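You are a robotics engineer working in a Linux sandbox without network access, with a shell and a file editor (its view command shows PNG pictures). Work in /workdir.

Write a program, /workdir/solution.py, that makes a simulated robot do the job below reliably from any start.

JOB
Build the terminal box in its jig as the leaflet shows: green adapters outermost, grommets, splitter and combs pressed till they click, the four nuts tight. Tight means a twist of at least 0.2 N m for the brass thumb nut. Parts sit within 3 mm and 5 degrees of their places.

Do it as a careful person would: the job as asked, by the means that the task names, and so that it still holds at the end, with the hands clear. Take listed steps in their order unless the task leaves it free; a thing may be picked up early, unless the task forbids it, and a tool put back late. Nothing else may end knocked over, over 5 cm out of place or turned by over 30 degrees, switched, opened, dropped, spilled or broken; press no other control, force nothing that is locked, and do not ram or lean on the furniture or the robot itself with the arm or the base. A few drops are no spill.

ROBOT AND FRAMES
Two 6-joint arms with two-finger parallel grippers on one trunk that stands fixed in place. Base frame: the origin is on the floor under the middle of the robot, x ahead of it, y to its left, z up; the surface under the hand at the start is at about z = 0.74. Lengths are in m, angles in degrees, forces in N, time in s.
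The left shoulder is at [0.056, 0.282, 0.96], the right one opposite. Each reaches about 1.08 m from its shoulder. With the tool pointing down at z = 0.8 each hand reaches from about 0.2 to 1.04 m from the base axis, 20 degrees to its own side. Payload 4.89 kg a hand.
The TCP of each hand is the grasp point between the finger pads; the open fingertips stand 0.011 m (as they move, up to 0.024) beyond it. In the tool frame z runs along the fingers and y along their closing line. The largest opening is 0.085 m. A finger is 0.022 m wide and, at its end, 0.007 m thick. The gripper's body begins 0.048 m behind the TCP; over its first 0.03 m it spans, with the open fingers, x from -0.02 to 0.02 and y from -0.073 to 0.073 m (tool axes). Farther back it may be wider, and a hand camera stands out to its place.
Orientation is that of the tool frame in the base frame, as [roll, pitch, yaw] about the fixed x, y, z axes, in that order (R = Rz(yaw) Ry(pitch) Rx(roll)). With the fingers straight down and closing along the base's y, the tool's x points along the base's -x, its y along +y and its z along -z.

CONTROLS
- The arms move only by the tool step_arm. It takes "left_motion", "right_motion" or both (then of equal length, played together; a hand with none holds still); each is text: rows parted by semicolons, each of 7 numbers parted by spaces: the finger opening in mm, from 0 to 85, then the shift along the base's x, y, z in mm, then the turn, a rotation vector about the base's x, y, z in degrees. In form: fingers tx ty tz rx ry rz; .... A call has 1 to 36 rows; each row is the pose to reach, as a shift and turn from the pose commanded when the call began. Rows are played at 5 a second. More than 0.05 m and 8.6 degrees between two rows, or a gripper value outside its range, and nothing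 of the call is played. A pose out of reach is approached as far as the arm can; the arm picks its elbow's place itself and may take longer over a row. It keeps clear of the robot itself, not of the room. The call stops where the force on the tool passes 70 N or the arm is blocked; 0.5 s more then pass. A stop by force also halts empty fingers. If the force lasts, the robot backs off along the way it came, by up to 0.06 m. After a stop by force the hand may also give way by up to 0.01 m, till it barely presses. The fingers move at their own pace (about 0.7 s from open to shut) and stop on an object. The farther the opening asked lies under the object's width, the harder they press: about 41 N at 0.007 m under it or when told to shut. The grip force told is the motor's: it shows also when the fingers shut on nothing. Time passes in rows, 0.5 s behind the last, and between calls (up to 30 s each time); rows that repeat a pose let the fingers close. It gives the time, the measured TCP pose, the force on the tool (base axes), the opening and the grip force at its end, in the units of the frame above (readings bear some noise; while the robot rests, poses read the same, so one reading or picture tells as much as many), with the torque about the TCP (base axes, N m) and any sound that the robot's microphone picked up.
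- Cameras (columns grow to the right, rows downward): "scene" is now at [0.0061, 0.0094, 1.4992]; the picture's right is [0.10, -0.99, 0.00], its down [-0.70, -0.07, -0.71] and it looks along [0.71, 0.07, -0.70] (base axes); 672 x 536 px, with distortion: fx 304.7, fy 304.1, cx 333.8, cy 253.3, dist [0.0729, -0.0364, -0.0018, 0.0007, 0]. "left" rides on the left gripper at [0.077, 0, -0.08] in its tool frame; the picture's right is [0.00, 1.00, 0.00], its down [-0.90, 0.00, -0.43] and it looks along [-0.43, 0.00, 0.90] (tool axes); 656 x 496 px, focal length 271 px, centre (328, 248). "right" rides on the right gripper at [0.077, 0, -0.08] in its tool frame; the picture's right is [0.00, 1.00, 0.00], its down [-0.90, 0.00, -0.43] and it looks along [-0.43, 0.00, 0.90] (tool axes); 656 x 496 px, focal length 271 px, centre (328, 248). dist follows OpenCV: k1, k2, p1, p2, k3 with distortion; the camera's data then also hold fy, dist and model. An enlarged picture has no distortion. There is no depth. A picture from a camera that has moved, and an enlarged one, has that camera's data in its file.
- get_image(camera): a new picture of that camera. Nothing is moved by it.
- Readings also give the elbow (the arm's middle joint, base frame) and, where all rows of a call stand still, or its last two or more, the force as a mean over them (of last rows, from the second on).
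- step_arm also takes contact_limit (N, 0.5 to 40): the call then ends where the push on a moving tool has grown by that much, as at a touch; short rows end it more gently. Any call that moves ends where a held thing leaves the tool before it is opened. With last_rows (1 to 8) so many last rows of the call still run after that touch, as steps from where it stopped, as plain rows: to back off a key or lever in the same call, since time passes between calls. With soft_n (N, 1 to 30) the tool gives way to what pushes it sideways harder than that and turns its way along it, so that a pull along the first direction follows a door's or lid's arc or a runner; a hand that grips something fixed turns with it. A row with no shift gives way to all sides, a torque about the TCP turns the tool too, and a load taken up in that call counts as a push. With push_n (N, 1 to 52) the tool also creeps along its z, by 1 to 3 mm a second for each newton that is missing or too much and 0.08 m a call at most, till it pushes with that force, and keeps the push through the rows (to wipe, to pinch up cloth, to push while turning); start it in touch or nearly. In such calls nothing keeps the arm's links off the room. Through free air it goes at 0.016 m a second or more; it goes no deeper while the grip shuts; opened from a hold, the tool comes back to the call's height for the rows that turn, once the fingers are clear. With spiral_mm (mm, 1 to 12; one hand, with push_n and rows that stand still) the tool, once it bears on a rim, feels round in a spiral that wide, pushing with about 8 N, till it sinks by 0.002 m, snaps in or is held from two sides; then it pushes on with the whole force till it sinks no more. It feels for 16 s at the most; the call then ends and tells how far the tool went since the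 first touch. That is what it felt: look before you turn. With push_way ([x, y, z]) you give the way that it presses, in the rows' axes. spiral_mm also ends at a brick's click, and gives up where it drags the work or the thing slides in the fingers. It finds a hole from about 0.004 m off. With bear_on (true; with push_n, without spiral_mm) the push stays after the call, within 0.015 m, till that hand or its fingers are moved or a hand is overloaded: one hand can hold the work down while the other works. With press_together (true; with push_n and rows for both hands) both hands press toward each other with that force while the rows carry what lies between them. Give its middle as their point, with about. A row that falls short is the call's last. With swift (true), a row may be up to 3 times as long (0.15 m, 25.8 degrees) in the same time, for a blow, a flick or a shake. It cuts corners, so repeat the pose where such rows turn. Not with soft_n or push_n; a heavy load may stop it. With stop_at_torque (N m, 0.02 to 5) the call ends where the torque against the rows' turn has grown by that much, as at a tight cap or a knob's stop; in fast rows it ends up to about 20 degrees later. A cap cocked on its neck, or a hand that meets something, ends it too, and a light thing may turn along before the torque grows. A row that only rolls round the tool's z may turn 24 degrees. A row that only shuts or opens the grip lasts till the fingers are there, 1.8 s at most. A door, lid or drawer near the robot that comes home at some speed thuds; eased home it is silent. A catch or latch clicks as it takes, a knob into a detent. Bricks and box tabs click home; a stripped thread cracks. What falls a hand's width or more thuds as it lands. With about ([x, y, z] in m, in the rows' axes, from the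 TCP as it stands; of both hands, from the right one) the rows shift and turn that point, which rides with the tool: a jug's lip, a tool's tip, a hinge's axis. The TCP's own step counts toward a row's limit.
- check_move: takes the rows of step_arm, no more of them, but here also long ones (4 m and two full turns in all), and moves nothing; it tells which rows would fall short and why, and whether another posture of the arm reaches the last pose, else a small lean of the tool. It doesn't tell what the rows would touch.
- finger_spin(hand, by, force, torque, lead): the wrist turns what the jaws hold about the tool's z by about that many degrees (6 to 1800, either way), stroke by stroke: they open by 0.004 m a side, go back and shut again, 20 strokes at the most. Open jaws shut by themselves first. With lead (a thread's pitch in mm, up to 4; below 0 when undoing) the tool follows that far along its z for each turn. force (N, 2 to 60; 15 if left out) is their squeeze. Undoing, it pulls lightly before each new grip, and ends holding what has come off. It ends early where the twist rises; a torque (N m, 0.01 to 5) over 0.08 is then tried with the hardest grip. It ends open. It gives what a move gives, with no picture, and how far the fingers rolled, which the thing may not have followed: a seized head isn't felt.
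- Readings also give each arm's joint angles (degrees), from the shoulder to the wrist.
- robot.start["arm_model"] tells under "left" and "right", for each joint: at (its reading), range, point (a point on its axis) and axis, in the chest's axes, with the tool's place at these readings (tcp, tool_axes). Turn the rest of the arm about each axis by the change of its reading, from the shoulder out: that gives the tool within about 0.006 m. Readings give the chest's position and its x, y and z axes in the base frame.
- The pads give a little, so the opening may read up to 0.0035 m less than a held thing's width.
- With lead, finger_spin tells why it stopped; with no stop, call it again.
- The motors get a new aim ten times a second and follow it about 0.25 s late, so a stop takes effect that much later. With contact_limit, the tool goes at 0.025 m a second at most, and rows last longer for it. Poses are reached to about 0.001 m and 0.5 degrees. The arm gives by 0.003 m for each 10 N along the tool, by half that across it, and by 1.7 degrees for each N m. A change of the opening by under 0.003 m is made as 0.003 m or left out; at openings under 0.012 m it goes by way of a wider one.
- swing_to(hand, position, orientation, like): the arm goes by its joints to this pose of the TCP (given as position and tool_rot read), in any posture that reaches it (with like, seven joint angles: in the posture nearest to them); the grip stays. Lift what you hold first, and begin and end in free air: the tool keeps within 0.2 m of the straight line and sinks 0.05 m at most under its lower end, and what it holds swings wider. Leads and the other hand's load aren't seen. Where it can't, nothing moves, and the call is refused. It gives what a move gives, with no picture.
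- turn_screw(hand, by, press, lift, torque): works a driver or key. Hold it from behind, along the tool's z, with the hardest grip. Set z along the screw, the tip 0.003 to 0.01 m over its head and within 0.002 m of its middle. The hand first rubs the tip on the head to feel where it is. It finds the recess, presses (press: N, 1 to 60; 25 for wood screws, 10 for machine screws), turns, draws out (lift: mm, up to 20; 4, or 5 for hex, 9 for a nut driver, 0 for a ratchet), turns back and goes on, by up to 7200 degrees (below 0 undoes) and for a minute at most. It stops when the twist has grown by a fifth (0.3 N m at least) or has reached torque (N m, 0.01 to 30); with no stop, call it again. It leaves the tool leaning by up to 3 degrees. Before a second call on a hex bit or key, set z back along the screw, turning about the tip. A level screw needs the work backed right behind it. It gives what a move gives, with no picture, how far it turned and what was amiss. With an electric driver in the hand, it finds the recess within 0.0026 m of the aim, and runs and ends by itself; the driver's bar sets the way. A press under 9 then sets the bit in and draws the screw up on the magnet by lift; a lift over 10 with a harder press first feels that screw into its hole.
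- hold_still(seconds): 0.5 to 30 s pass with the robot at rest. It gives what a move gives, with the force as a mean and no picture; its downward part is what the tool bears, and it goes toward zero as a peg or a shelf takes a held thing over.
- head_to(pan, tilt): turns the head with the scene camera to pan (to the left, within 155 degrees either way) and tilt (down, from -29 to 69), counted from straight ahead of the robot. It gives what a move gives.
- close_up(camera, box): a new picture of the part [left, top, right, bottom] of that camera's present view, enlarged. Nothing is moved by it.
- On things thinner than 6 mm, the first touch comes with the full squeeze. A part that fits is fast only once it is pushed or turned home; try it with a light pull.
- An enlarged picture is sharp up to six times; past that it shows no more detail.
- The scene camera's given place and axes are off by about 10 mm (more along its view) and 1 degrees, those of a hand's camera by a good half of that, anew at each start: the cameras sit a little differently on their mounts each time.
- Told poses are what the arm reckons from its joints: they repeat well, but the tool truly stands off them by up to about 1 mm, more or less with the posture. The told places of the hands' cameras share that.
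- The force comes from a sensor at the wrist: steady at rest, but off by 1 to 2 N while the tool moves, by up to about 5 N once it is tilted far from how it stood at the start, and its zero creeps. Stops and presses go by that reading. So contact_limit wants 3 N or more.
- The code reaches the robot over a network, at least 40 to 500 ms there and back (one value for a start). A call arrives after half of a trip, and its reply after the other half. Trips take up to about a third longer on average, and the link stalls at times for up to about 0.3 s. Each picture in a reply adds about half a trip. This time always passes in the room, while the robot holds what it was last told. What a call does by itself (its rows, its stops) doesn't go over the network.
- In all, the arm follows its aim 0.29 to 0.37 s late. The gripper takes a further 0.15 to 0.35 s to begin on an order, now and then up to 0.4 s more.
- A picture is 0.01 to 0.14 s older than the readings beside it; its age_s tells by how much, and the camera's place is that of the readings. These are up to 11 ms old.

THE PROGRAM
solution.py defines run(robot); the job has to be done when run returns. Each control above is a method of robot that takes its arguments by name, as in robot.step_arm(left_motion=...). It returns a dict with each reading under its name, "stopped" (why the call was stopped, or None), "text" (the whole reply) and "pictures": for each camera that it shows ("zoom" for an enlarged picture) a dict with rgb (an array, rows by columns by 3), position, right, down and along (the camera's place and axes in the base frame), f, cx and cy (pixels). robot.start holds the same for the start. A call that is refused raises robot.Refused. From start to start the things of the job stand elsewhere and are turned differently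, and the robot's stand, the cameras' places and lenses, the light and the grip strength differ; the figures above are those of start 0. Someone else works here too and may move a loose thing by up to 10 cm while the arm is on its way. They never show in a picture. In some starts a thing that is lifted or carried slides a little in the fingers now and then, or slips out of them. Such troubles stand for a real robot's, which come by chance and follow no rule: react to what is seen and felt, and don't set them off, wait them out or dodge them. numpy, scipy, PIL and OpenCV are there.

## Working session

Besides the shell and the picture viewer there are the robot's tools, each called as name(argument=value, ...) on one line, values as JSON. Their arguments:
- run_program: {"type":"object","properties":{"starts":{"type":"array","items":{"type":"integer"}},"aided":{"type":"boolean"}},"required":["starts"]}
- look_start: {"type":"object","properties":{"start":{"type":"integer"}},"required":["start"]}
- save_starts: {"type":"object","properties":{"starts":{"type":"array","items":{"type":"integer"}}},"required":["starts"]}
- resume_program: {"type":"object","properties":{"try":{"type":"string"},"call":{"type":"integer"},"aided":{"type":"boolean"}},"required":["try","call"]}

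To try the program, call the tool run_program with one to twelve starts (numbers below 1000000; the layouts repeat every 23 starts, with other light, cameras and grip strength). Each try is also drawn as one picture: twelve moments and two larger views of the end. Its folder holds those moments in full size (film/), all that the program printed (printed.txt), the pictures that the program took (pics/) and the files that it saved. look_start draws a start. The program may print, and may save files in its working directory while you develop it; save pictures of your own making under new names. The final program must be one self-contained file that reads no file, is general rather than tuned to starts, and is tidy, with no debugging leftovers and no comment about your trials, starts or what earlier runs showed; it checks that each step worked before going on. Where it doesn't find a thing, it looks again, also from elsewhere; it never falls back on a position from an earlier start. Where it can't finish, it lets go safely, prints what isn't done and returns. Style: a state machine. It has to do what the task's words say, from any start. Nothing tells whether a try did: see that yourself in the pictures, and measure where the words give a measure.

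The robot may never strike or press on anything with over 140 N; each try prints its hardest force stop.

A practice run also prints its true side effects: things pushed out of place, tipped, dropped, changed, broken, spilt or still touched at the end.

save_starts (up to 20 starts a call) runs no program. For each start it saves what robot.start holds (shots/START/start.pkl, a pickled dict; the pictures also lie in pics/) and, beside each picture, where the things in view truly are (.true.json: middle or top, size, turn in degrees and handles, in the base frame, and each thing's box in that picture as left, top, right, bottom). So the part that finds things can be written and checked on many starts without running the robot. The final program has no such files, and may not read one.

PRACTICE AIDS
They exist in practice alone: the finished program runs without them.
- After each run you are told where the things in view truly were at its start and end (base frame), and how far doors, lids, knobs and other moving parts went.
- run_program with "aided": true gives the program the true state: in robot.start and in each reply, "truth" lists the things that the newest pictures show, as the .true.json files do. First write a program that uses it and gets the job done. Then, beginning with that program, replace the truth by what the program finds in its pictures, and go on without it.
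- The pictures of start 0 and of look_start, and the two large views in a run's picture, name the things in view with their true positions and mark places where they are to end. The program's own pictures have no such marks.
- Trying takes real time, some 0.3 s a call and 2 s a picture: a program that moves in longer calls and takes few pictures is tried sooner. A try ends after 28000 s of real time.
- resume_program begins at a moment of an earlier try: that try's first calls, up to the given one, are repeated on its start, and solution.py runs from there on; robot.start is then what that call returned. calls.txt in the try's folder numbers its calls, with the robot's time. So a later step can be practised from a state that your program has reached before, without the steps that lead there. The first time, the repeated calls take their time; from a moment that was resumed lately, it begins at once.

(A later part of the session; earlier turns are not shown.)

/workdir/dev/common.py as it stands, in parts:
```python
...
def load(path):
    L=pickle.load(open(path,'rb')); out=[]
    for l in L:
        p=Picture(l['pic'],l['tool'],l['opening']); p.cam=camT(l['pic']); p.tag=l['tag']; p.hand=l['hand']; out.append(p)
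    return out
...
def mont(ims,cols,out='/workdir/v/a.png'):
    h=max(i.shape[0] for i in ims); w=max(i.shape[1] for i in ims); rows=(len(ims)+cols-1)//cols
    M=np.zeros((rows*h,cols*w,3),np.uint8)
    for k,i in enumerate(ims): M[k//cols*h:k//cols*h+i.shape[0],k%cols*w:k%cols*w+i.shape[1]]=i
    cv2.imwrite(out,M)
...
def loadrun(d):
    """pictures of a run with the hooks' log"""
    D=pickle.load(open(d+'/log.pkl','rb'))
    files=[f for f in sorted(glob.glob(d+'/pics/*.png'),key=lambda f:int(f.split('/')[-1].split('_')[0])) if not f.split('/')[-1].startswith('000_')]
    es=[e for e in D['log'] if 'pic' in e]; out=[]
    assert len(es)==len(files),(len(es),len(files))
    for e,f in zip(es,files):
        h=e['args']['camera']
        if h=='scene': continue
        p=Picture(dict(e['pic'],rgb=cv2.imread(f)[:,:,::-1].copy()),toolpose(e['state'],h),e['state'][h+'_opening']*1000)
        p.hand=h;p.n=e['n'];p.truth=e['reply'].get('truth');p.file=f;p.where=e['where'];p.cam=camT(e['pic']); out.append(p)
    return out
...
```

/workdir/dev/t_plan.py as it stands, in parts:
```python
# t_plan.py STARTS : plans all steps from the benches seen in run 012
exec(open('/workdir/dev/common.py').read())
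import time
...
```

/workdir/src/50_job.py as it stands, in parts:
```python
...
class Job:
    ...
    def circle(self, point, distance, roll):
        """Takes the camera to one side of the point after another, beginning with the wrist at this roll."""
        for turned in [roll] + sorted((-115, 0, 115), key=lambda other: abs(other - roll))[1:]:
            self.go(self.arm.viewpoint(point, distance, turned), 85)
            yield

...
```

run_program(starts=[1,2,5,13,15,16,3,7,11,14,17,0], aided=true)

```text
start 1: the program ran to its end; ended at 2947 s after 970 calls; force stops 0; side effects: none; picture: runs/013_start1/film.png
truly, at the start (base frame, m): green duplex adapter middle [0.604, 0.186, 0.753], turned 25.0 degrees; blue duplex adapter middle [0.724, -0.265, 0.753], turned -118.0 degrees; blue duplex adapter middle [0.656, -0.381, 0.753], turned 110.0 degrees; green duplex adapter middle [0.973, -0.306, 0.753], turned -143.0 degrees; drying capsule middle [0.624, -0.061, 0.759], turned -134.0 degrees; white splice cassette middle [0.831, 0.539, 0.746], turned 2.0 degrees; yellow splice cassette middle [0.736, 0.324, 0.746], turned -89.0 degrees; cassette lid middle [0.957, 0.014, 0.744], turned 130.0 degrees; rim gasket middle [0.873, -0.162, 0.744], turned -12.0 degrees; housing cover middle [0.875, 0.347, 0.753], turned -89.0 degrees; cable grommet middle [0.64, -0.007, 0.749], turned 69.0 degrees; cable grommet middle [0.649, 0.393, 0.749], turned -162.0 degrees; mini splitter middle [0.634, 0.057, 0.746], turned 19.0 degrees; splice comb middle [0.622, 0.302, 0.744], turned 104.0 degrees; splice comb middle [0.695, 0.509, 0.744], turned 88.0 degrees; brass thumb nut middle [0.6, 0.457, 0.747], turned 154.0 degrees
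truly, at the end (base frame, m): green duplex adapter middle [0.75, 0.034, 0.767], turned 89.0 degrees; blue duplex adapter middle [0.78, 0.034, 0.767], turned -89.0 degrees; blue duplex adapter middle [0.809, 0.034, 0.767], turned 91.0 degrees; green duplex adapter middle [0.839, 0.034, 0.767], turned -90.0 degrees; drying capsule middle [0.835, 0.075, 0.763], turned 36.0 degrees; white splice cassette middle [0.831, 0.539, 0.746], turned 2.0 degrees; yellow splice cassette middle [0.736, 0.324, 0.746], turned -89.0 degrees; cassette lid middle [0.957, 0.014, 0.744], turned 130.0 degrees; rim gasket middle [0.873, -0.162, 0.744], turned -12.0 degrees; housing cover middle [0.875, 0.347, 0.753], turned -89.0 degrees; cable grommet middle [0.767, 0.2, 0.77], turned 90.0 degrees; cable grommet middle [0.823, 0.2, 0.77], turned -90.0 degrees; mini splitter middle [0.833, 0.13, 0.771], turned 90.0 degrees; splice comb middle [0.622, 0.302, 0.744], turned 104.0 degrees; splice comb middle [0.695, 0.509, 0.744], turned 88.0 degrees; brass thumb nut middle [0.6, 0.457, 0.747], turned 154.0 degrees
INSERT: the grommet has slipped out of the fingers
INSERT: the grommet has slipped out of the fingers
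INSERT: the green adapter has slipped out of the fingers
INSERT: the blue adapter has slipped out of the fingers
INSERT: the blue adapter has slipped out of the fingers
INSERT: the blue adapter has slipped out of the fingers
INSERT: the green adapter has slipped out of the fingers
INSERT: the capsule has slipped out of the fingers
INSERT: the capsule has slipped out of the fingers

start 2: the program ran to its end; ended at 2047 s after 691 calls; force stops 0; side effects: none; picture: runs/013_start2/film.png
truly, at the start (base frame, m): green duplex adapter middle [0.68, -0.125, 0.753], turned 84.0 degrees; blue duplex adapter middle [0.65, 0.072, 0.753], turned 59.0 degrees; blue duplex adapter middle [0.771, -0.235, 0.753], turned -142.0 degrees; green duplex adapter middle [0.84, -0.326, 0.753], turned 69.0 degrees; drying capsule middle [0.745, -0.169, 0.759], turned -104.0 degrees; white splice cassette middle [0.693, 0.618, 0.746], turned 158.0 degrees; yellow splice cassette middle [0.759, 0.333, 0.746], turned -89.0 degrees; cassette lid middle [0.964, 0.21, 0.744], turned -96.0 degrees; rim gasket middle [0.925, -0.138, 0.744], turned 90.0 degrees; housing cover middle [0.899, 0.436, 0.753], turned -92.0 degrees; cable grommet middle [0.712, 0.437, 0.749], turned -154.0 degrees; cable grommet middle [0.682, 0.343, 0.749], turned 62.0 degrees; mini splitter middle [0.756, -0.059, 0.746], turned -98.0 degrees; splice comb middle [0.696, 0.502, 0.744], turned -88.0 degrees; splice comb middle [0.827, 0.609, 0.744], turned 172.0 degrees; brass thumb nut middle [0.648, 0.528, 0.747], turned -133.0 degrees
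truly, at the end (base frame, m): green duplex adapter middle [0.751, 0.083, 0.767], turned 90.0 degrees; blue duplex adapter middle [0.823, -0.023, 0.749], turned 108.0 degrees; blue duplex adapter middle [0.801, -0.046, 0.749], turned -137.0 degrees; green duplex adapter middle [0.841, 0.097, 0.765], turned 90.0 degrees; drying capsule middle [0.834, 0.123, 0.763], turned 50.0 degrees; white splice cassette middle [0.693, 0.618, 0.746], turned 158.0 degrees; yellow splice cassette middle [0.759, 0.332, 0.746], turned -89.0 degrees; cassette lid middle [0.964, 0.21, 0.744], turned -96.0 degrees; rim gasket middle [0.925, -0.138, 0.744], turned 90.0 degrees; housing cover middle [0.899, 0.436, 0.753], turned -92.0 degrees; cable grommet middle [0.763, 0.361, 0.757], turned -104.0 degrees; cable grommet middle [0.768, 0.249, 0.77], turned 90.0 degrees; mini splitter middle [0.756, -0.059, 0.746], turned -98.0 degrees; splice comb middle [0.696, 0.502, 0.744], turned -88.0 degrees; splice comb middle [0.827, 0.609, 0.744], turned 172.0 degrees; brass thumb nut middle [0.648, 0.528, 0.747], turned -133.0 degrees
INSERT: the grommet has slipped out of the fingers
INSERT: the grommet has slipped out of the fingers
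INSERT: the blue adapter has slipped out of the fingers
INSERT: the blue adapter has slipped out of the fingers
INSERT: the green adapter has slipped out of the fingers
INSERT: the capsule has slipped out of the fingers
INSERT: the capsule has slipped out of the fingers
PICK: the fingers met something on their way to the capsule
PICK: the fingers met something on their way to the capsule
INSERT: the capsule doesn't go in
INSERT: the capsule doesn't go in
Not done: the splitter isn't built in.

start 5: the program ran to its end; ended at 1163 s after 474 calls; force stops 0; side effects: none; picture: runs/013_start5/film.png
truly, at the start (base frame, m): green duplex adapter middle [0.664, 0.116, 0.753], turned -109.0 degrees; blue duplex adapter middle [0.697, -0.201, 0.753], turned -121.0 degrees; blue duplex adapter middle [0.86, -0.356, 0.753], turned -51.0 degrees; green duplex adapter middle [1.003, -0.029, 0.753], turned -16.0 degrees; drying capsule middle [0.804, -0.043, 0.759], turned -148.0 degrees; white splice cassette middle [0.713, 0.322, 0.746], turned -106.0 degrees; yellow splice cassette middle [0.751, 0.507, 0.746], turned 67.0 degrees; cassette lid middle [0.958, 0.151, 0.744], turned -91.0 degrees; rim gasket middle [0.873, -0.191, 0.744], turned -86.0 degrees; housing cover middle [0.951, 0.52, 0.753], turned 154.0 degrees; cable grommet middle [0.636, 0.297, 0.749], turned -131.0 degrees; cable grommet middle [0.919, 0.274, 0.749], turned 150.0 degrees; mini splitter middle [0.68, -0.057, 0.746], turned 174.0 degrees; splice comb middle [0.652, 0.448, 0.744], turned -123.0 degrees; splice comb middle [0.642, 0.557, 0.744], turned -127.0 degrees; brass thumb nut middle [0.665, 0.062, 0.747], turned -85.0 degrees
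truly, at the end (base frame, m): green duplex adapter middle [0.75, 0.034, 0.767], turned -90.0 degrees; blue duplex adapter middle [0.78, 0.034, 0.767], turned -90.0 degrees; blue duplex adapter middle [0.81, 0.033, 0.767], turned -90.0 degrees; green duplex adapter middle [0.841, 0.033, 0.767], turned -90.0 degrees; drying capsule middle [0.834, 0.073, 0.763], turned -148.0 degrees; white splice cassette middle [0.713, 0.322, 0.746], turned -106.0 degrees; yellow splice cassette middle [0.751, 0.507, 0.746], turned 67.0 degrees; cassette lid middle [0.958, 0.151, 0.744], turned -91.0 degrees; rim gasket middle [0.873, -0.191, 0.744], turned -86.0 degrees; housing cover middle [0.951, 0.52, 0.753], turned 154.0 degrees; cable grommet middle [0.789, 0.233, 0.754], turned -104.0 degrees; cable grommet middle [0.767, 0.199, 0.77], turned -90.0 degrees; mini splitter middle [0.833, 0.129, 0.772], turned 90.0 degrees; splice comb middle [0.652, 0.448, 0.744], turned -123.0 degrees; splice comb middle [0.642, 0.557, 0.744], turned -127.0 degrees; brass thumb nut middle [0.665, 0.062, 0.747], turned -85.0 degrees
INSERT: the grommet has slipped out of the fingers
INSERT: the grommet has slipped out of the fingers
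INSERT: the grommet has slipped out of the fingers
INSERT: the grommet has slipped out of the fingers
PICK: the fingers met something on their way to the grommet
PICK: the fingers met something on their way to the grommet
PICK: the fingers met something on their way to the grommet
PICK: the fingers met something on their way to the grommet
PICK: the fingers met something on their way to the grommet
PICK: the green adapter isn't where it was
INSERT: the splitter has slipped out of the fingers
Not done: the splitter isn't built in.

start 13: the program ran to its end; ended at 1718 s after 630 calls; force stops 0; side effects: none; picture: runs/013_start13/film.png
truly, at the start (base frame, m): green duplex adapter middle [0.653, -0.2, 0.753], turned 56.0 degrees; blue duplex adapter middle [0.782, -0.027, 0.753], turned 134.0 degrees; blue duplex adapter middle [0.71, -0.157, 0.753], turned 97.0 degrees; green duplex adapter middle [0.657, -0.294, 0.753], turned -20.0 degrees; drying capsule middle [0.659, -0.008, 0.759], turned 165.0 degrees; white splice cassette middle [0.776, 0.515, 0.746], turned -119.0 degrees; yellow splice cassette middle [0.729, 0.346, 0.746], turned -86.0 degrees; cassette lid middle [0.96, 0.22, 0.744], turned -118.0 degrees; rim gasket middle [0.864, -0.24, 0.744], turned 113.0 degrees; housing cover middle [1.007, 0.505, 0.753], turned 145.0 degrees; cable grommet middle [0.598, 0.24, 0.749], turned -106.0 degrees; cable grommet middle [0.64, 0.304, 0.749], turned 145.0 degrees; mini splitter middle [0.912, -0.076, 0.746], turned -29.0 degrees; splice comb middle [0.793, 0.375, 0.744], turned 74.0 degrees; splice comb middle [0.659, 0.439, 0.744], turned -168.0 degrees; brass thumb nut middle [0.71, -0.013, 0.747], turned 174.0 degrees
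truly, at the end (base frame, m): green duplex adapter middle [0.749, 0.084, 0.767], turned 90.0 degrees; blue duplex adapter middle [0.799, 0.102, 0.758], turned -175.0 degrees; blue duplex adapter middle [0.663, 0.159, 0.753], turned 39.0 degrees; green duplex adapter middle [0.811, -0.111, 0.749], turned 62.0 degrees; drying capsule middle [0.833, 0.124, 0.763], turned -149.0 degrees; white splice cassette middle [0.776, 0.515, 0.746], turned -119.0 degrees; yellow splice cassette middle [0.729, 0.346, 0.746], turned -86.0 degrees; cassette lid middle [0.96, 0.22, 0.744], turned -118.0 degrees; rim gasket middle [0.864, -0.24, 0.744], turned 113.0 degrees; housing cover middle [1.007, 0.505, 0.753], turned 145.0 degrees; cable grommet middle [0.823, 0.249, 0.77], turned -90.0 degrees; cable grommet middle [0.767, 0.249, 0.77], turned 90.0 degrees; mini splitter middle [0.833, 0.179, 0.771], turned 90.0 degrees; splice comb middle [0.793, 0.375, 0.744], turned 74.0 degrees; splice comb middle [0.659, 0.439, 0.744], turned -168.0 degrees; brass thumb nut middle [0.71, -0.013, 0.747], turned 174.0 degrees
INSERT: the green adapter has slipped out of the fingers
INSERT: the green adapter has slipped out of the fingers
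INSERT: the blue adapter has slipped out of the fingers
INSERT: the blue adapter has slipped out of the fingers
PICK: the fingers met something on their way to the blue adapter
PICK: the fingers met something on their way to the blue adapter
PICK: the fingers met something on their way to the blue adapter
INSERT: the blue adapter doesn't go in
INSERT: the blue adapter doesn't go in
PICK: the green adapter isn't where it was
INSERT: the left arm was stopped: the held thing left the tool
INSERT: the green adapter has slipped out of the fingers
PICK: the green adapter isn't where it was
PICK: the green adapter isn't where it was
PICK: the green adapter isn't where it was
PICK: the green adapter isn't where it was
INSERT: the capsule has slipped out of the fingers

start 15: the program ran to its end; ended at 2789 s after 872 calls; force stops 0; side effects: none; picture: runs/013_start15/film.png
truly, at the start (base frame, m): green duplex adapter middle [0.803, -0.141, 0.753], turned 62.0 degrees; blue duplex adapter middle [0.624, 0.184, 0.753], turned -18.0 degrees; blue duplex adapter middle [0.725, 0.041, 0.753], turned -40.0 degrees; green duplex adapter middle [0.694, -0.266, 0.753], turned -169.0 degrees; drying capsule middle [0.852, -0.076, 0.759], turned 140.0 degrees; white splice cassette middle [0.721, 0.667, 0.746], turned -170.0 degrees; yellow splice cassette middle [0.735, 0.391, 0.746], turned 78.0 degrees; cassette lid middle [0.963, 0.129, 0.744], turned -95.0 degrees; rim gasket middle [1.005, -0.163, 0.744], turned 140.0 degrees; housing cover middle [0.897, 0.425, 0.753], turned 1.0 degrees; cable grommet middle [0.94, 0.286, 0.749], turned -10.0 degrees; cable grommet middle [0.643, 0.425, 0.749], turned -89.0 degrees; mini splitter middle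 [0.69, -0.143, 0.746], turned 8.0 degrees; splice comb middle [0.85, 0.574, 0.744], turned -82.0 degrees; splice comb middle [0.717, 0.482, 0.744], turned -3.0 degrees; brass thumb nut middle [0.631, 0.48, 0.747], turned -77.0 degrees
truly, at the end (base frame, m): green duplex adapter middle [0.721, 0.057, 0.749], turned 71.0 degrees; blue duplex adapter middle [0.78, 0.134, 0.767], turned -91.0 degrees; blue duplex adapter middle [0.806, 0.238, 0.758], turned 144.0 degrees; green duplex adapter middle [0.774, -0.09, 0.749], turned 162.0 degrees; drying capsule middle [0.811, 0.149, 0.763], turned 103.0 degrees; white splice cassette middle [0.721, 0.667, 0.746], turned -170.0 degrees; yellow splice cassette middle [0.735, 0.391, 0.746], turned 78.0 degrees; cassette lid middle [0.963, 0.129, 0.744], turned -95.0 degrees; rim gasket middle [1.005, -0.163, 0.744], turned 140.0 degrees; housing cover middle [0.897, 0.425, 0.753], turned 1.0 degrees; cable grommet middle [0.876, 0.471, 0.76], turned -96.0 degrees; cable grommet middle [0.824, 0.3, 0.787], turned -90.0 degrees; mini splitter middle [0.769, 0.067, 0.75], turned 49.0 degrees; splice comb middle [0.85, 0.574, 0.744], turned -82.0 degrees; splice comb middle [0.717, 0.482, 0.744], turned -3.0 degrees; brass thumb nut middle [0.631, 0.48, 0.747], turned -77.0 degrees
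INSERT: the grommet has slipped out of the fingers
INSERT: the grommet has slipped out of the fingers
INSERT: the green adapter has slipped out of the fingers
INSERT: the blue adapter has slipped out of the fingers
INSERT: the green adapter has slipped out of the fingers
PICK: the green adapter isn't where it was
PICK: the green adapter isn't where it was
PICK: the green adapter isn't where it was
PICK: the green adapter isn't where it was
PICK: the green adapter isn't where it was
PICK: the green adapter isn't where it was
PICK: the green adapter isn't where it was
INSERT: the capsule has slipped out of the fingers
INSERT: the splitter has slipped out of the fingers
Not done: the splitter isn't built in.

start 16: the program ran to its end; ended at 2025 s after 764 calls; force stops 0; side effects: none; picture: runs/013_start16/film.png
truly, at the start (base frame, m): green duplex adapter middle [0.807, -0.012, 0.753], turned -165.0 degrees; blue duplex adapter middle [0.738, -0.014, 0.753], turned 105.0 degrees; blue duplex adapter middle [0.658, -0.073, 0.753], turned 15.0 degrees; green duplex adapter middle [0.781, -0.126, 0.753], turned -52.0 degrees; drying capsule middle [0.59, 0.039, 0.759], turned -79.0 degrees; white splice cassette middle [0.652, 0.655, 0.746], turned -21.0 degrees; yellow splice cassette middle [0.73, 0.405, 0.746], turned -99.0 degrees; cassette lid middle [0.943, 0.222, 0.744], turned -97.0 degrees; rim gasket middle [0.986, -0.117, 0.744], turned -92.0 degrees; housing cover middle [0.885, 0.49, 0.753], turned -90.0 degrees; cable grommet middle [0.761, 0.568, 0.749], turned -31.0 degrees; cable grommet middle [0.664, 0.546, 0.749], turned -77.0 degrees; mini splitter middle [0.814, -0.29, 0.746], turned -159.0 degrees; splice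 comb middle [0.639, 0.229, 0.744], turned 78.0 degrees; splice comb middle [0.629, 0.442, 0.744], turned 43.0 degrees; brass thumb nut middle [0.864, 0.344, 0.747], turned 103.0 degrees
truly, at the end (base frame, m): green duplex adapter middle [0.75, 0.134, 0.767], turned -91.0 degrees; blue duplex adapter middle [0.78, 0.134, 0.767], turned 90.0 degrees; blue duplex adapter middle [0.81, 0.134, 0.767], turned 90.0 degrees; green duplex adapter middle [0.84, 0.134, 0.767], turned -88.0 degrees; drying capsule middle [0.79, 0.023, 0.749], turned 67.0 degrees; white splice cassette middle [0.652, 0.655, 0.746], turned -21.0 degrees; yellow splice cassette middle [0.729, 0.404, 0.746], turned -99.0 degrees; cassette lid middle [0.943, 0.222, 0.744], turned -97.0 degrees; rim gasket middle [0.986, -0.117, 0.744], turned -92.0 degrees; housing cover middle [0.885, 0.49, 0.753], turned -90.0 degrees; cable grommet middle [0.767, 0.299, 0.77], turned -90.0 degrees; cable grommet middle [0.823, 0.299, 0.77], turned 90.0 degrees; mini splitter middle [0.833, 0.23, 0.772], turned 90.0 degrees; splice comb middle [0.639, 0.229, 0.744], turned 78.0 degrees; splice comb middle [0.629, 0.442, 0.744], turned 43.0 degrees; brass thumb nut middle [0.864, 0.344, 0.747], turned 103.0 degrees
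INSERT: the grommet has slipped out of the fingers
INSERT: the grommet has slipped out of the fingers
INSERT: the green adapter has slipped out of the fingers
INSERT: the green adapter has slipped out of the fingers
INSERT: the capsule has slipped out of the fingers
INSERT: the splitter has slipped out of the fingers
Not done: the splitter isn't built in.

start 3: the program ran to its end; ended at 1718 s after 597 calls; force stops 0; side effects: none; picture: runs/013_start3/film.png
truly, at the start (base frame, m): green duplex adapter middle [0.98, 0.037, 0.753], turned -154.0 degrees; blue duplex adapter middle [0.71, -0.118, 0.753], turned -83.0 degrees; blue duplex adapter middle [0.761, -0.165, 0.753], turned -55.0 degrees; green duplex adapter middle [0.644, -0.009, 0.753], turned 144.0 degrees; drying capsule middle [0.732, -0.018, 0.759], turned -94.0 degrees; white splice cassette middle [0.735, 0.525, 0.746], turned -90.0 degrees; yellow splice cassette middle [0.668, 0.374, 0.746], turned 180.0 degrees; cassette lid middle [0.968, 0.186, 0.744], turned -107.0 degrees; rim gasket middle [0.889, -0.132, 0.744], turned -90.0 degrees; housing cover middle [0.882, 0.499, 0.753], turned -86.0 degrees; cable grommet middle [0.953, 0.334, 0.749], turned 27.0 degrees; cable grommet middle [0.754, 0.347, 0.749], turned 86.0 degrees; mini splitter middle [0.701, -0.068, 0.746], turned 5.0 degrees; splice comb middle [0.739, 0.656, 0.744], turned -16.0 degrees; splice comb middle [0.634, 0.53, 0.744], turned -96.0 degrees; brass thumb nut middle [0.628, 0.078, 0.747], turned 24.0 degrees
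truly, at the end (base frame, m): green duplex adapter middle [0.98, 0.037, 0.753], turned -154.0 degrees; blue duplex adapter middle [0.71, -0.118, 0.753], turned -83.0 degrees; blue duplex adapter middle [0.761, -0.165, 0.753], turned -55.0 degrees; green duplex adapter middle [0.644, -0.009, 0.753], turned 144.0 degrees; drying capsule middle [0.732, -0.018, 0.759], turned -94.0 degrees; white splice cassette middle [0.76, 0.185, 0.77], turned 92.0 degrees; yellow splice cassette middle [0.688, 0.144, 0.774], turned 145.0 degrees; cassette lid middle [0.794, 0.157, 0.781], turned -85.0 degrees; rim gasket middle [0.889, -0.132, 0.744], turned -90.0 degrees; housing cover middle [0.882, 0.499, 0.753], turned -86.0 degrees; cable grommet middle [0.953, 0.334, 0.749], turned 27.0 degrees; cable grommet middle [0.754, 0.347, 0.749], turned 86.0 degrees; mini splitter middle [0.701, -0.068, 0.746], turned 5.0 degrees; splice comb middle [0.748, 0.197, 0.761], turned -88.0 degrees; brass thumb nut middle [0.628, 0.078, 0.747], turned 24.0 degrees; brass thumb nut middle [0.622, 0.144, 0.747], turned 13.0 degrees
PICK: the white cassette isn't where it was
INSERT: the white cassette has slipped out of the fingers
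INSERT: the comb has slipped out of the fingers
PICK: the comb isn't where it was
PICK: the left arm fell short
INSERT: the yellow cassette has slipped out of the fingers
INSERT: the comb has slipped out of the fingers
INSERT: the comb has slipped out of the fingers
INSERT: the comb has slipped out of the fingers
PICK: the lid isn't between the fingers
PICK: the lid isn't between the fingers
PICK: the lid isn't between the fingers
INSERT: the left arm fell short
INSERT: the left arm fell short
INSERT: the left arm fell short
INSERT: the left arm fell short
INSERT: the left arm fell short
Not done: the gasket isn't built in.
Not done: the cover isn't built in.

start 7: the program ran to its end; ended at 1632 s after 642 calls; force stops 0; side effects: none; picture: runs/013_start7/film.png
truly, at the start (base frame, m): green duplex adapter middle [0.95, 0.07, 0.753], turned -161.0 degrees; blue duplex adapter middle [0.804, 0.005, 0.753], turned 62.0 degrees; blue duplex adapter middle [0.812, -0.182, 0.753], turned 147.0 degrees; green duplex adapter middle [0.658, -0.006, 0.753], turned -161.0 degrees; drying capsule middle [0.673, -0.162, 0.759], turned -114.0 degrees; white splice cassette middle [0.694, 0.559, 0.746], turned -94.0 degrees; yellow splice cassette middle [0.787, 0.403, 0.746], turned -82.0 degrees; cassette lid middle [0.947, 0.254, 0.744], turned -101.0 degrees; rim gasket middle [0.937, -0.107, 0.744], turned 85.0 degrees; housing cover middle [0.982, 0.566, 0.753], turned -178.0 degrees; cable grommet middle [0.72, 0.465, 0.749], turned -163.0 degrees; cable grommet middle [0.771, 0.712, 0.749], turned -32.0 degrees; mini splitter middle [0.68, -0.109, 0.746], turned 19.0 degrees; splice comb middle [0.78, 0.599, 0.744], turned 156.0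 degrees; splice comb middle [0.689, 0.386, 0.744], turned 93.0 degrees; brass thumb nut middle [0.589, 0.061, 0.747], turned 67.0 degrees
truly, at the end (base frame, m): green duplex adapter middle [0.95, 0.07, 0.753], turned -161.0 degrees; blue duplex adapter middle [0.804, 0.005, 0.753], turned 62.0 degrees; blue duplex adapter middle [0.812, -0.182, 0.753], turned 147.0 degrees; green duplex adapter middle [0.658, -0.006, 0.753], turned -161.0 degrees; drying capsule middle [0.673, -0.162, 0.759], turned -114.0 degrees; rim gasket middle [0.796, 0.2, 0.786], turned 90.0 degrees; housing cover middle [0.796, 0.2, 0.809], turned 90.0 degrees; cable grommet middle [0.72, 0.465, 0.749], turned -163.0 degrees; cable grommet middle [0.771, 0.712, 0.749], turned -32.0 degrees; mini splitter middle [0.68, -0.109, 0.746], turned 19.0 degrees; brass thumb nut middle [0.589, 0.061, 0.747], turned 67.0 degrees; brass thumb nut middle [0.641, 0.434, 0.747], turned -127.0 degrees; brass thumb nut middle [0.648, 0.106, 0.747], turned 44.0 degrees; brass thumb nut middle [0.668, 0.048, 0.747], turned 122.0 degrees; boot guide middle [0.54, -0.655, 0.754], turned -90.0 degrees; polishing plate middle [0.555, -0.815, 0.787], turned -78.0 degrees
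INSERT: the yellow cassette has slipped out of the fingers
INSERT: the lid has slipped out of the fingers
INSERT: the gasket has slipped out of the fingers
INSERT: the cover doesn't go in
INSERT: the cover doesn't go in
INSERT: the cover doesn't go in
INSERT: the cover doesn't go in
INSERT: the cover doesn't go in
INSERT: the cover doesn't go in
INSERT: the cover doesn't go in
INSERT: the cover doesn't go in
Not done: the cover isn't built in.

start 11: the program ran to its end; ended at 1804 s after 649 calls; force stops 0; side effects: none; picture: runs/013_start11/film.png
truly, at the start (base frame, m): green duplex adapter middle [0.856, -0.254, 0.753], turned -68.0 degrees; blue duplex adapter middle [0.656, 0.038, 0.753], turned 91.0 degrees; blue duplex adapter middle [0.812, 0.048, 0.753], turned -103.0 degrees; green duplex adapter middle [0.875, -0.124, 0.753], turned -166.0 degrees; drying capsule middle [0.783, -0.112, 0.759], turned 133.0 degrees; white splice cassette middle [0.734, 0.717, 0.746], turned 19.0 degrees; yellow splice cassette middle [0.787, 0.489, 0.746], turned -92.0 degrees; cassette lid middle [1.041, 0.19, 0.744], turned 112.0 degrees; rim gasket middle [0.977, -0.028, 0.744], turned -89.0 degrees; housing cover middle [0.972, 0.545, 0.753], turned -1.0 degrees; cable grommet middle [0.671, 0.49, 0.749], turned 56.0 degrees; cable grommet middle [0.836, 0.395, 0.749], turned 104.0 degrees; mini splitter middle [0.736, -0.053, 0.746], turned -24.0 degrees; splice comb middle [0.753, 0.635, 0.744], turned -25.0 degrees; splice comb middle [0.691, 0.412, 0.744], turned 105.0 degrees; brass thumb nut middle [0.709, 0.339, 0.747], turned -29.0 degrees
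truly, at the end (base frame, m): green duplex adapter middle [0.856, -0.254, 0.753], turned -68.0 degrees; blue duplex adapter middle [0.656, 0.038, 0.753], turned 91.0 degrees; blue duplex adapter middle [0.812, 0.048, 0.753], turned -103.0 degrees; green duplex adapter middle [0.875, -0.124, 0.753], turned -166.0 degrees; drying capsule middle [0.783, -0.112, 0.759], turned 133.0 degrees; white splice cassette middle [0.832, 0.261, 0.758], turned -90.0 degrees; yellow splice cassette middle [0.822, 0.274, 0.785], turned 101.0 degrees; cassette lid middle [0.835, 0.26, 0.795], turned -93.0 degrees; rim gasket middle [0.977, -0.028, 0.744], turned -89.0 degrees; housing cover middle [0.972, 0.545, 0.753], turned -1.0 degrees; cable grommet middle [0.671, 0.49, 0.749], turned 56.0 degrees; cable grommet middle [0.836, 0.395, 0.749], turned 104.0 degrees; mini splitter middle [0.736, -0.053, 0.746], turned -24.0 degrees; splice comb middle [0.799, 0.412, 0.744], turned -67.0 degrees; splice comb middle [0.684, 0.386, 0.744], turned -117.0 degrees; brass thumb nut middle [0.709, 0.339, 0.747], turned -29.0 degrees
INSERT: the comb has slipped out of the fingers
INSERT: the yellow cassette has slipped out of the fingers
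INSERT: the comb has slipped out of the fingers
INSERT: the left arm fell short
INSERT: the left arm was stopped: the held thing left the tool
INSERT: the left arm fell short
INSERT: the left arm fell short
INSERT: the left arm fell short
INSERT: the left arm fell short
PICK: the lid isn't between the fingers
INSERT: the lid doesn't go in
INSERT: the lid doesn't go in
INSERT: the lid doesn't go in
INSERT: the lid doesn't go in
INSERT: the lid doesn't go in
INSERT: the lid doesn't go in
INSERT: the lid doesn't go in
Not done: the gasket isn't built in.
Not done: the cover isn't built in.

start 14: the program ran to its end; ended at 1331 s after 497 calls; force stops 0; side effects: none; picture: runs/013_start14/film.png
truly, at the start (base frame, m): green duplex adapter middle [0.82, 0.03, 0.753], turned 160.0 degrees; blue duplex adapter middle [0.864, -0.046, 0.753], turned 49.0 degrees; blue duplex adapter middle [0.735, -0.028, 0.753], turned 8.0 degrees; green duplex adapter middle [0.928, -0.047, 0.753], turned -177.0 degrees; drying capsule middle [0.633, -0.213, 0.759], turned -38.0 degrees; white splice cassette middle [0.68, 0.694, 0.746], turned 31.0 degrees; yellow splice cassette middle [0.748, 0.416, 0.746], turned -89.0 degrees; cassette lid middle [0.986, 0.199, 0.744], turned 83.0 degrees; rim gasket middle [0.861, -0.191, 0.744], turned -88.0 degrees; housing cover middle [0.912, 0.474, 0.753], turned -93.0 degrees; cable grommet middle [0.673, 0.478, 0.749], turned -104.0 degrees; cable grommet middle [0.67, 0.131, 0.749], turned 151.0 degrees; mini splitter middle [0.908, 0.072, 0.746], turned 37.0 degrees; splice comb middle [0.613, 0.344, 0.744], turned -100.0 degrees; splice comb middle [0.64, 0.563, 0.744], turned -84.0 degrees; brass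 thumb nut middle [0.651, 0.407, 0.747], turned -54.0 degrees
truly, at the end (base frame, m): green duplex adapter middle [0.82, 0.03, 0.753], turned 160.0 degrees; blue duplex adapter middle [0.864, -0.046, 0.753], turned 49.0 degrees; blue duplex adapter middle [0.735, -0.028, 0.753], turned 8.0 degrees; green duplex adapter middle [0.928, -0.047, 0.753], turned -177.0 degrees; drying capsule middle [0.633, -0.213, 0.759], turned -38.0 degrees; yellow splice cassette middle [0.783, 0.212, 0.77], turned 90.0 degrees; cassette lid middle [0.782, 0.212, 0.781], turned -90.0 degrees; rim gasket middle [0.795, 0.2, 0.786], turned 90.0 degrees; housing cover middle [0.814, 0.242, 0.817], turned 119.0 degrees; cable grommet middle [0.673, 0.478, 0.749], turned -104.0 degrees; cable grommet middle [0.67, 0.131, 0.749], turned 151.0 degrees; mini splitter middle [0.908, 0.072, 0.746], turned 37.0 degrees; brass thumb nut middle [0.651, 0.407, 0.747], turned -54.0 degrees; brass thumb nut middle [0.715, 0.024, 0.747], turned 46.0 degrees; brass thumb nut middle [0.816, -0.023, 0.747], turned -170.0 degrees; brass thumb nut middle [0.638, -0.121, 0.747], turned -164.0 degrees
INSERT: the white cassette has slipped out of the fingers
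INSERT: the comb has slipped out of the fingers
PICK: the lid isn't between the fingers
PICK: the lid isn't between the fingers
INSERT: the lid has slipped out of the fingers
INSERT: the cover has slipped out of the fingers
Not done: the cover isn't built in.

start 17: the program ran to its end; ended at 2207 s after 778 calls; force stops 7, the hardest at 77 N; side effects: none; picture: runs/013_start17/film.png
truly, at the start (base frame, m): green duplex adapter middle [0.919, 0.203, 0.753], turned 118.0 degrees; blue duplex adapter middle [0.776, -0.205, 0.753], turned -97.0 degrees; blue duplex adapter middle [0.648, -0.217, 0.753], turned -126.0 degrees; green duplex adapter middle [0.787, -0.07, 0.753], turned -102.0 degrees; drying capsule middle [0.785, -0.391, 0.759], turned -22.0 degrees; white splice cassette middle [0.638, 0.447, 0.746], turned -89.0 degrees; yellow splice cassette middle [0.733, 0.368, 0.746], turned 90.0 degrees; cassette lid middle [0.939, 0.089, 0.744], turned -81.0 degrees; rim gasket middle [0.961, -0.26, 0.744], turned 90.0 degrees; housing cover middle [0.896, 0.385, 0.753], turned -83.0 degrees; cable grommet middle [0.665, 0.095, 0.749], turned -8.0 degrees; cable grommet middle [0.656, 0.161, 0.749], turned 161.0 degrees; mini splitter middle [0.848, -0.105, 0.746], turned 13.0 degrees; splice comb middle [0.719, 0.489, 0.744], turned -3.0 degrees; splice comb middle [0.932, 0.528, 0.744], turned 0.0 degrees; brass thumb nut middle [0.636, 0.234, 0.747], turned -156.0 degrees
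truly, at the end (base frame, m): green duplex adapter middle [0.919, 0.203, 0.753], turned 118.0 degrees; blue duplex adapter middle [0.776, -0.205, 0.753], turned -97.0 degrees; blue duplex adapter middle [0.648, -0.217, 0.753], turned -126.0 degrees; green duplex adapter middle [0.787, -0.07, 0.753], turned -102.0 degrees; drying capsule middle [0.785, -0.391, 0.759], turned -22.0 degrees; white splice cassette middle [0.76, 0.13, 0.77], turned 92.0 degrees; yellow splice cassette middle [0.801, 0.097, 0.779], turned -91.0 degrees; cassette lid middle [0.755, 0.11, 0.779], turned -90.0 degrees; rim gasket middle [0.795, 0.099, 0.786], turned 90.0 degrees; housing cover middle [0.841, 0.251, 0.79], turned -83.0 degrees; cable grommet middle [0.665, 0.095, 0.749], turned -8.0 degrees; cable grommet middle [0.656, 0.161, 0.749], turned 161.0 degrees; mini splitter middle [0.848, -0.105, 0.746], turned 13.0 degrees; brass thumb nut middle [0.636, 0.234, 0.747], turned -156.0 degrees; brass thumb nut middle [0.698, -0.194, 0.747], turned -141.0 degrees; brass thumb nut middle [0.658, 0.029, 0.747], turned 102.0 degrees
INSERT: the white cassette has slipped out of the fingers
INSERT: the left arm fell short
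INSERT: the comb has slipped out of the fingers
INSERT: the comb has slipped out of the fingers
INSERT: the yellow cassette has slipped out of the fingers
INSERT: the left arm was stopped: stopped in row 2 (left hand): the force on the tool passed its limit at 75 N (the readings are from after the stop); the commanded pose is now the measured one
INSERT: the comb has slipped out of the fingers
INSERT: the left arm was stopped: stopped in row 2 (left hand): the force on the tool passed its limit at 73 N (the readings are from after the stop); the commanded pose is now the measured one
INSERT: the left arm was stopped: stopped in row 2 (left hand): the force on the tool passed its limit at 77 N (the readings are from after the stop); the commanded pose is now the measured one
INSERT: the left arm was stopped: stopped in row 2 (left hand): the force on the tool passed its limit at 73 N (the readings are from after the stop); the commanded pose is now the measured one
INSERT: the left arm was stopped: stopped in row 2 (left hand): the force on the tool passed its limit at 76 N (the readings are from after the stop); the commanded pose is now the measured one
INSERT: the left arm was stopped: stopped in row 2 (left hand): the force on the tool passed its limit at 76 N (the readings are from after the stop); the commanded pose is now the measured one
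INSERT: the left arm was stopped: stopped in row 2 (left hand): the force on the tool passed its limit at 74 N (the readings are from after the stop); the commanded pose is now the measured one
INSERT: the lid has slipped out of the fingers
PICK: the lid isn't where it was
INSERT: the cover has slipped out of the fingers
Not done: the cover isn't built in.

start 0: the program ran to its end; ended at 2106 s after 661 calls; force stops 0; side effects: none; picture: runs/013_start0/film.png
truly, at the start (base frame, m): green duplex adapter middle [0.622, -0.053, 0.753], turned -102.0 degrees; blue duplex adapter middle [0.741, -0.071, 0.753], turned -1.0 degrees; blue duplex adapter middle [0.634, 0.019, 0.753], turned 71.0 degrees; green duplex adapter middle [0.766, -0.193, 0.753], turned 116.0 degrees; drying capsule middle [0.72, -0.117, 0.759], turned 113.0 degrees; white splice cassette middle [0.696, 0.504, 0.746], turned -89.0 degrees; yellow splice cassette middle [0.758, 0.355, 0.746], turned -88.0 degrees; cassette lid middle [0.958, 0.044, 0.744], turned -56.0 degrees; rim gasket middle [0.967, -0.24, 0.744], turned -130.0 degrees; housing cover middle [0.91, 0.355, 0.753], turned -93.0 degrees; cable grommet middle [0.959, 0.19, 0.749], turned -77.0 degrees; cable grommet middle [0.865, 0.552, 0.749], turned -167.0 degrees; mini splitter middle [0.631, 0.101, 0.746], turned -160.0 degrees; splice comb middle [0.792, 0.58, 0.744], turned 161.0 degrees; splice comb middle [0.721, 0.603, 0.744], turned -157.0 degrees; brass thumb nut middle [0.666, 0.167, 0.747], turned -22.0 degrees
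truly, at the end (base frame, m): green duplex adapter middle [0.622, -0.053, 0.753], turned -102.0 degrees; blue duplex adapter middle [0.741, -0.071, 0.753], turned -1.0 degrees; blue duplex adapter middle [0.634, 0.019, 0.753], turned 71.0 degrees; green duplex adapter middle [0.766, -0.193, 0.753], turned 116.0 degrees; drying capsule middle [0.72, -0.117, 0.759], turned 113.0 degrees; white splice cassette middle [0.781, 0.111, 0.758], turned 90.0 degrees; yellow splice cassette middle [0.725, 0.299, 0.746], turned 152.0 degrees; cassette lid middle [0.781, 0.111, 0.769], turned -90.0 degrees; rim gasket middle [0.894, -0.089, 0.777], turned -115.0 degrees; housing cover middle [0.816, 0.14, 0.816], turned 119.0 degrees; cable grommet middle [0.865, 0.552, 0.749], turned -167.0 degrees; mini splitter middle [0.631, 0.101, 0.746], turned -160.0 degrees; brass thumb nut middle [0.666, 0.167, 0.747], turned -22.0 degrees; brass thumb nut middle [0.794, -0.063, 0.747], turned -44.0 degrees; brass thumb nut middle [0.64, -0.123, 0.747], turned 10.0 degrees; brass thumb nut middle [0.644, 0.357, 0.747], turned 100.0 degrees
INSERT: the comb has slipped out of the fingers
INSERT: the comb has slipped out of the fingers
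INSERT: the yellow cassette has slipped out of the fingers
INSERT: the lid doesn't go in
INSERT: the lid doesn't go in
INSERT: the lid doesn't go in
INSERT: the lid doesn't go in
INSERT: the lid doesn't go in
INSERT: the gasket has slipped out of the fingers
INSERT: the cover has slipped out of the fingers
Not done: the cover isn't built in.
```

```bash
cd /workdir; echo 'print = lambda *a, _p=print, **k: _p(*a, **k) if k or str(a[0]).startswith("Not") else None' >> dev/hooks.py; python3 dev/sum.py -t 013_start1 013_start2 013_start5 013_start13 | sed 's/ !!\[[0-9]*\]has slipped!!//g; s/ sh[-0-9.]*//g' | cut -c1-520
```

```text
== 013_start1
[160] grommet l  A90(71) p62 STA A96(85) p83 inj RET[48] LOC[52] new1 F[60]{0.44 propped [-84 -26 15] tilt 85 gap -2.0} new1 F[68]{0.46 flat [-84 -26 10] tilt 90 gap -2.0} A-113(36)** LOC[75] new1 F[83]{0.33 propped [-85 -26 21] tilt 49 gap -4.2} new1 F[91]{0.45 propped [-84 -26 11] tilt 99 gap -2.5} A-106(40)** LOC[97] new1 F[105]{0.42 propped [-84 -26 19] tilt 89 gap -1.4} new1 F[113]{0.47 propped [-84 -26 13] tilt 80 gap -2.7} A-38(46)** p50 STA A107(78) p73 h63 h64 P P P<snap> = 74 z0.1
[254] grommet l  A99(67) p56 STA A101(81) p86 inj RET[187] LOC[191] new1 F[199]{0.46 propped [-158 -13 13] tilt 49 gap -4.1} new2 F[207]{0.14 propped [-79 -35 10] tilt 67 gap -2.0} F[213]{0.73 propped [-157 -13 15] tilt 45 gap 0.1} A190(76)* p80 STA A113(85) p79 h64 P<snap> = 78 z-0.0
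[372] green ada l  A99(62) p80 inj RET[267] LOC[271] new1 F[280]{0.23 propped [ 63 -50 34] tilt 98 gap -4.9} new2 F[288]{0.27 propped [ 63 -51 33] tilt 77 gap -4.7} F[295]{0.15 propped [-84 19 62] tilt 78 gap 5.7} SEA[295] LOC[309] new1 F[317]{0.38 propped [ 66 -52 37] tilt 119 gap -4.2} new2 F[325]{0.28 propped [ 63 -51 33] tilt 102 gap -4.7} F[331]{0.11 propped [-80 20 34] tilt 84 gap -5.0} SEA[331] LOC[347] new1 F[357]{0.24 propped [ 63 -50 34] tilt 91 gap -4.6} new2 F[365]{0.35 propped [ 53 -52 37] tilt 121 gap
[480] blue adap l  A148(77) p81 inj RET[387] A158(82) p76 inj RET[403] LOC[407] new1 F[415]{0.09 propped [ 79 -30 4] tilt 126 gap -2.3} new3 F[424]{0.24 propped [ 68 -25 38] tilt 74 gap -1.5} F[430]{0.11 propped [-82 -8 34] tilt 90 gap -3.1} SEA[430] LOC[444] new1 F[452]{0.27 propped [ 65 -34 42] tilt 97 gap 2.2} new3 F[460]{0.25 propped [ 66 -33 46] tilt 63 gap 2.5} F[466]{0.17 propped [-79 -30 15] tilt 97 gap -0.9} SEA[466] LEA[480]
[597] blue adap l  A124(73) p81 inj RET[494] LOC[498] new1 F[507]{0.19 propped [ 85 -18 -1] tilt 97 gap -3.3} new3 F[515]{0.25 propped [ 66 -22 45] tilt 41 gap 0.3} F[521]{0.12 propped [-78 24 27] tilt 91 gap -0.9} SEA[521] LOC[537] new1 F[546]{0.13 propped [ 86 -18 2] tilt 77 gap -4.1} new2 F[555]{0.25 propped [ 66 -22 44] tilt 40 gap -0.1} F[561]{0.17 propped [-79 -9 14] tilt 92 gap -0.4} SEA[561] LOC[575] new1 F[583]{0.10 propped [ 82 -19 2] tilt 41 gap -2.0} new5 F[591]{0.22 propped [ 68 -19 33] tilt 96 gap -3.
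[706] green ada l  A156(85) p75 STA A113(67) p82 inj RET[627] LOC[631] new3 F[639]{0.22 propped [67 -3 48] tilt 112 gap 4.8} F[646]{0.12 propped [-78 24 26] tilt 85 gap -1.0} new1 F[654]{0.26 propped [64 -7 48] tilt 86 gap 3.3} SEA[654] LOC[669] new3 F[677]{0.21 propped [66 -4 46] tilt 93 gap 5.6} F[683]{0.12 propped [-78 24 27] tilt 86 gap -0.8} new1 F[691]{0.17 propped [84 -5 23] tilt 90 gap -2.2} SEA[691] LEA[706]
[903] capsule l  A89(79) p79 inj RET[720] A100(83) p84 STA A97(80) p72 STA A89(79) p77 inj RET[766] LOC[770] new2 F[779]{0.71 propped [-12 13 14] tilt 90 gap -0.4} A111(75)* p82 STA A100(85) p84 STA A92(83) p82 STA A98(84) p84 STA A100(82) p85 STA A108(82) p78 STA A106(85) p81 STA A91(82) p74 h73 = 9 z0.8
   LEA[959]
   +1 plain
== 013_start2
[108] grommet l  A122(76) p66 STA A104(86) p83 inj RET[46] A164(69) p91 STA A71(71) p89 STA A141(90) p86 h69 P P<snap> = 75 z-0.3
[205] grommet l  A91(66) p77 STA A108(89) p88 inj RET[137] LOC[142] new1 F[150]{0.46 propped [-213 -32 6] tilt 73 gap -5.2} new1 F[159]{0.46 propped [-212 -32 5] tilt 77 gap -3.9} SEA[159] LOC[173] new1 F[181]{0.46 propped [-213 -32 7] tilt 73 gap -6.0} new1 F[190]{0.45 propped [-214 -31 13] tilt 72 gap -4.8} SEA[190] LEA[205]
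[349] blue adap l  A159(81) p86 inj RET[240] LOC[244] new1 F[252]{0.77 propped [ 66 -12 38] tilt 103 gap -0.4} A211(73)* p80 STA A143(75) p79 inj RET[282] LOC[287] new1 F[297]{0.40 flat [184 18 9] tilt 90 gap -4.6} new3 F[305]{0.25 propped [ 67 -48 42] tilt 92 gap -4.6} F[311]{0.17 propped [-78 -31 11] tilt 84 gap -2.0} SEA[311] LOC[326] new1 F[334]{0.21 propped [176 12 8] tilt 159 gap -5.0} new3 F[343]{0.23 propped [ 71 -46 51] tilt 107 gap -1.0} F[349]{0.13 propped [-81 -29 27] tilt 89 gap -2.0} LEA[349]
[417] blue adap l  A-129(13) LOC[352] new0 new2 F[362]{0.21 propped [183 19 9] tilt 170 gap -2.3} F[368]{0.13 propped [185 -35 17] tilt 164 gap -6.0} SEA[368] LOC[382] new0 new1 F[392]{0.19 propped [174 15 12] tilt 140 gap -4.9} SEA[392] LOC[406] new0 new1 F[417]{0.17 propped [174 15 19] tilt 154 gap -5.0} LEA[417]
[527] green ada l  A120(72) p83 STA A166(83) p89 inj RET[447] LOC[451] new1 F[459]{0.22 propped [60 50 31] tilt 155 gap -4.7} new2 F[467]{0.19 propped [49 27 22] tilt 99 gap -2.8} F[473]{0.19 propped [178 12 10] tilt 169 gap -4.9} SEA[473] LOC[488] new1 F[496]{0.20 propped [44 47 4] tilt 74 gap -4.8} new2 F[505]{0.22 propped [52 37 31] tilt 90 gap -4.0} F[511]{0.20 propped [176 14 6] tilt 24 gap -5.0} SEA[511] LEA[527]
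 capsule l  A102(82) p84 inj RET[541] A97(85) p90 STA A112(85) p76 STA A99(83) p83 inj RET[591] LOC[595] new1 F[603]{0.82 propped [51 22 23] tilt 179 gap -0.2} A206(84)* p80 !![611]the fingers met something on their way to the capsule!! A211(86)* p73 !![620]the fingers met something on their way to the capsule!! A154(82)* p73 STA A101(83) p82 h78 h71 P !![656]doesn't go!! STA A102(82) p82 h78 h74 P !![680]doesn't go!! LEA[680]
   +1 plain
   1 Not done: the splitter isn't built in.
== 013_start5
[138] grommet l  A121(78) p64 STA A79(66) p61 STA A98(88) p89 inj RET[61] A83(79) p91 STA A102(89) p90 inj RET[92] A72(75) p90 STA A88(84) p87 h72 h77 P<snap> P = 76 z0.3
[242] grommet l  A128(73) p58 STA A106(89) p91 inj RET[166] A91(85) p94 STA A93(85) p88 inj RET[198] A97(76) p90 !![207]the fingers met something on their way to the grommet!! A73(75) p89 !![216]the fingers met something on their way to the grommet!! A75(75) p92 !![224]the fingers met something on their way to the grommet!! A82(77) p92 !![233]the fingers met something on their way to the grommet!! A74(75) p91 !![241]the fingers met something on their way to the grommet!! LEA[242]
[286] blue adap l  A176(86) p86 h84 h83 SPIRAL = 86 z0.4
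[354] green ada l  A134(81) p01 !![314]isn't where!! A A195(88) p87 STA A137(74) p84 h81 = 9 z0.9
 splitter l  SEA[376] A131(69) p79 STA A158(73) p80 STA A91(74) p79 inj RET[424] LOC[428] new1 F[436]{0.49 propped [-29 37 32] tilt 169 gap -6.1} new1 F[444]{0.30 propped [ 1 38 43] tilt 11 gap -7.4} SEA[444] LOC[458] new1 F[467]{0.65 propped [-32 53 38] tilt 6 gap 0.4} LEA[467]
   +3 plain
   1 Not done: the splitter isn't built in.
== 013_start13
[183] green ada l  A159(81) p86 inj RET[128] A110(66) p80 inj RET[144] A145(77) p73 STA A164(83) p85 h82 = 77 z0.7
[281] blue adap l  A108(66) p81 inj RET[196] LOC[200] new1 F[208]{0.33 propped [53 0 9] tilt 87 gap -5.5} new1 F[216]{0.20 propped [56 -8 13] tilt 119 gap -5.0} SEA[216] LOC[231] new1 F[239]{0.31 propped [54 0 11] tilt 90 gap -5.4} new1 F[247]{0.26 propped [ 50 -14 10] tilt 73 gap -2.7} SEA[247] LOC[262] new1 F[272]{0.33 propped [50 -4 7] tilt 60 gap -5.0} new1 F[281]{0.25 propped [48 -9 7] tilt 55 gap -5.0} LEA[281]
[425] blue adap l  A160(81) p84 inj RET[294] LOC[299] new2 F[307]{0.32 propped [42 4 3] tilt 87 gap -4.7} F[314]{0.71 propped [-9 -8 14] tilt 90 gap 1.3} A180(71)* p68 !![322]the fingers met something on their way to the blue adapter!! A153(69)* p71 !![332]the fingers met something on their way to the blue adapter!! A189(71)* p67 !![342]the fingers met something on their way to the blue adapter!! A93(64)* p64 STA A126(71) p79 STA A106(65) p82 h78 h77 SPIRAL !![394]doesn't go!! STA A105(64) p82 h76 h79 P !![419]does
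[518] green ada r  A-91(44)** A-15(50) p25 !![438]isn't where!! A-17(50) p53 STA A156(82) p87 inj !![466]the left arm was stopped: the held thing left the tool!! STA A138(76) p86 inj RET[485] A-17(50) p28 !![493]isn't where!! A-14(53)* p27 !![501]isn't where!! A-23(51)* p27 !![509]isn't where!! A-26(51)* p27 !![517]isn't where!! LEA[518]
[574] capsule l  A94(80) p81 inj RET[533] A93(81) p74 STA A93(79) p79 h77 h82 SPIRAL = 91 z-1.5
[621] splitter l  SEA[574] A43(62) p57 STA A103(74) p76 h70 h68 SPIRAL P<snap> = 67 z-2.5 tilt3
   LEA[621]
   +2 plain
```

```bash
cd /workdir && export OMP_NUM_THREADS=1 && cat > dev/showm.py <<'E'
# showm.py s0.5 c3 [raw] RUN:n ... : pictures from several runs, with the last fit's points drawn
exec(open('/workdir/dev/common.py').read())
ims=[]; sc=0.5; cols=4; raw=False; gam=0.75; cache={}
for a in sys.argv[1:]:
    if a=='raw': raw=True; continue
    if a=='fit': raw=False; continue
    if ':' not in a:
        if a[0]=='s': sc=float(a[1:])
        elif a[0]=='c': cols=int(a[1:])
        elif a[0]=='g': gam=float(a[1:])
        else: RUN=a
        continue
    s,ns=a.split(':'); d=f'/workdir/runs/{RUN}_start{s}'
    if d not in cache:
        D=pickle.load(open(d+'/log.pkl','rb'))
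        files=[f for f in sorted(glob.glob(d+'/pics/*.png'),key=lambda f:int(f.split('/')[-1].split('_')[0])) if not f.split('/')[-1].startswith('000_')]
        cache[d]=D,dict(zip([e['n'] for e in D['log'] if 'pic' in e],files))
    D,F=cache[d]
    for n in ns.split(','):
        n=min(F,key=lambda k:abs(k-int(n))); im=cv2.resize(cv2.imread(F[n]),None,fx=sc,fy=sc,interpolation=cv2.INTER_AREA)
        im=(255*(im/255.)**gam).astype(np.uint8)
        fits=[x for x in D['notes'] if 'pts' in x and any(k==n for k,_ in x['pts'])]
        if fits and not raw:
            last=[x for x in fits if x['n']==fits[-1]['n']]; b=max(last,key=lambda x:x['support'])
            for k,pts in b['pts']:
                if k==n:
                    for u,v in (pts+0.5)*sc-0.5: cv2.circle(im,(int(u*16),int(v*16)),9,(255,0,255),-1,cv2.LINE_AA,4)
        cv2.putText(im,f'{s}:{n}',(4,16),0,0.5,(0,0,255),2); ims.append(im)
mont(ims,cols)
E
python3 dev/showm.py 013 1:54,56,58,60 1:274,276,278,280 2:144,146,148,150 2:290,293,295,297 13:202,204,206,208
```

```text
(no output)
```

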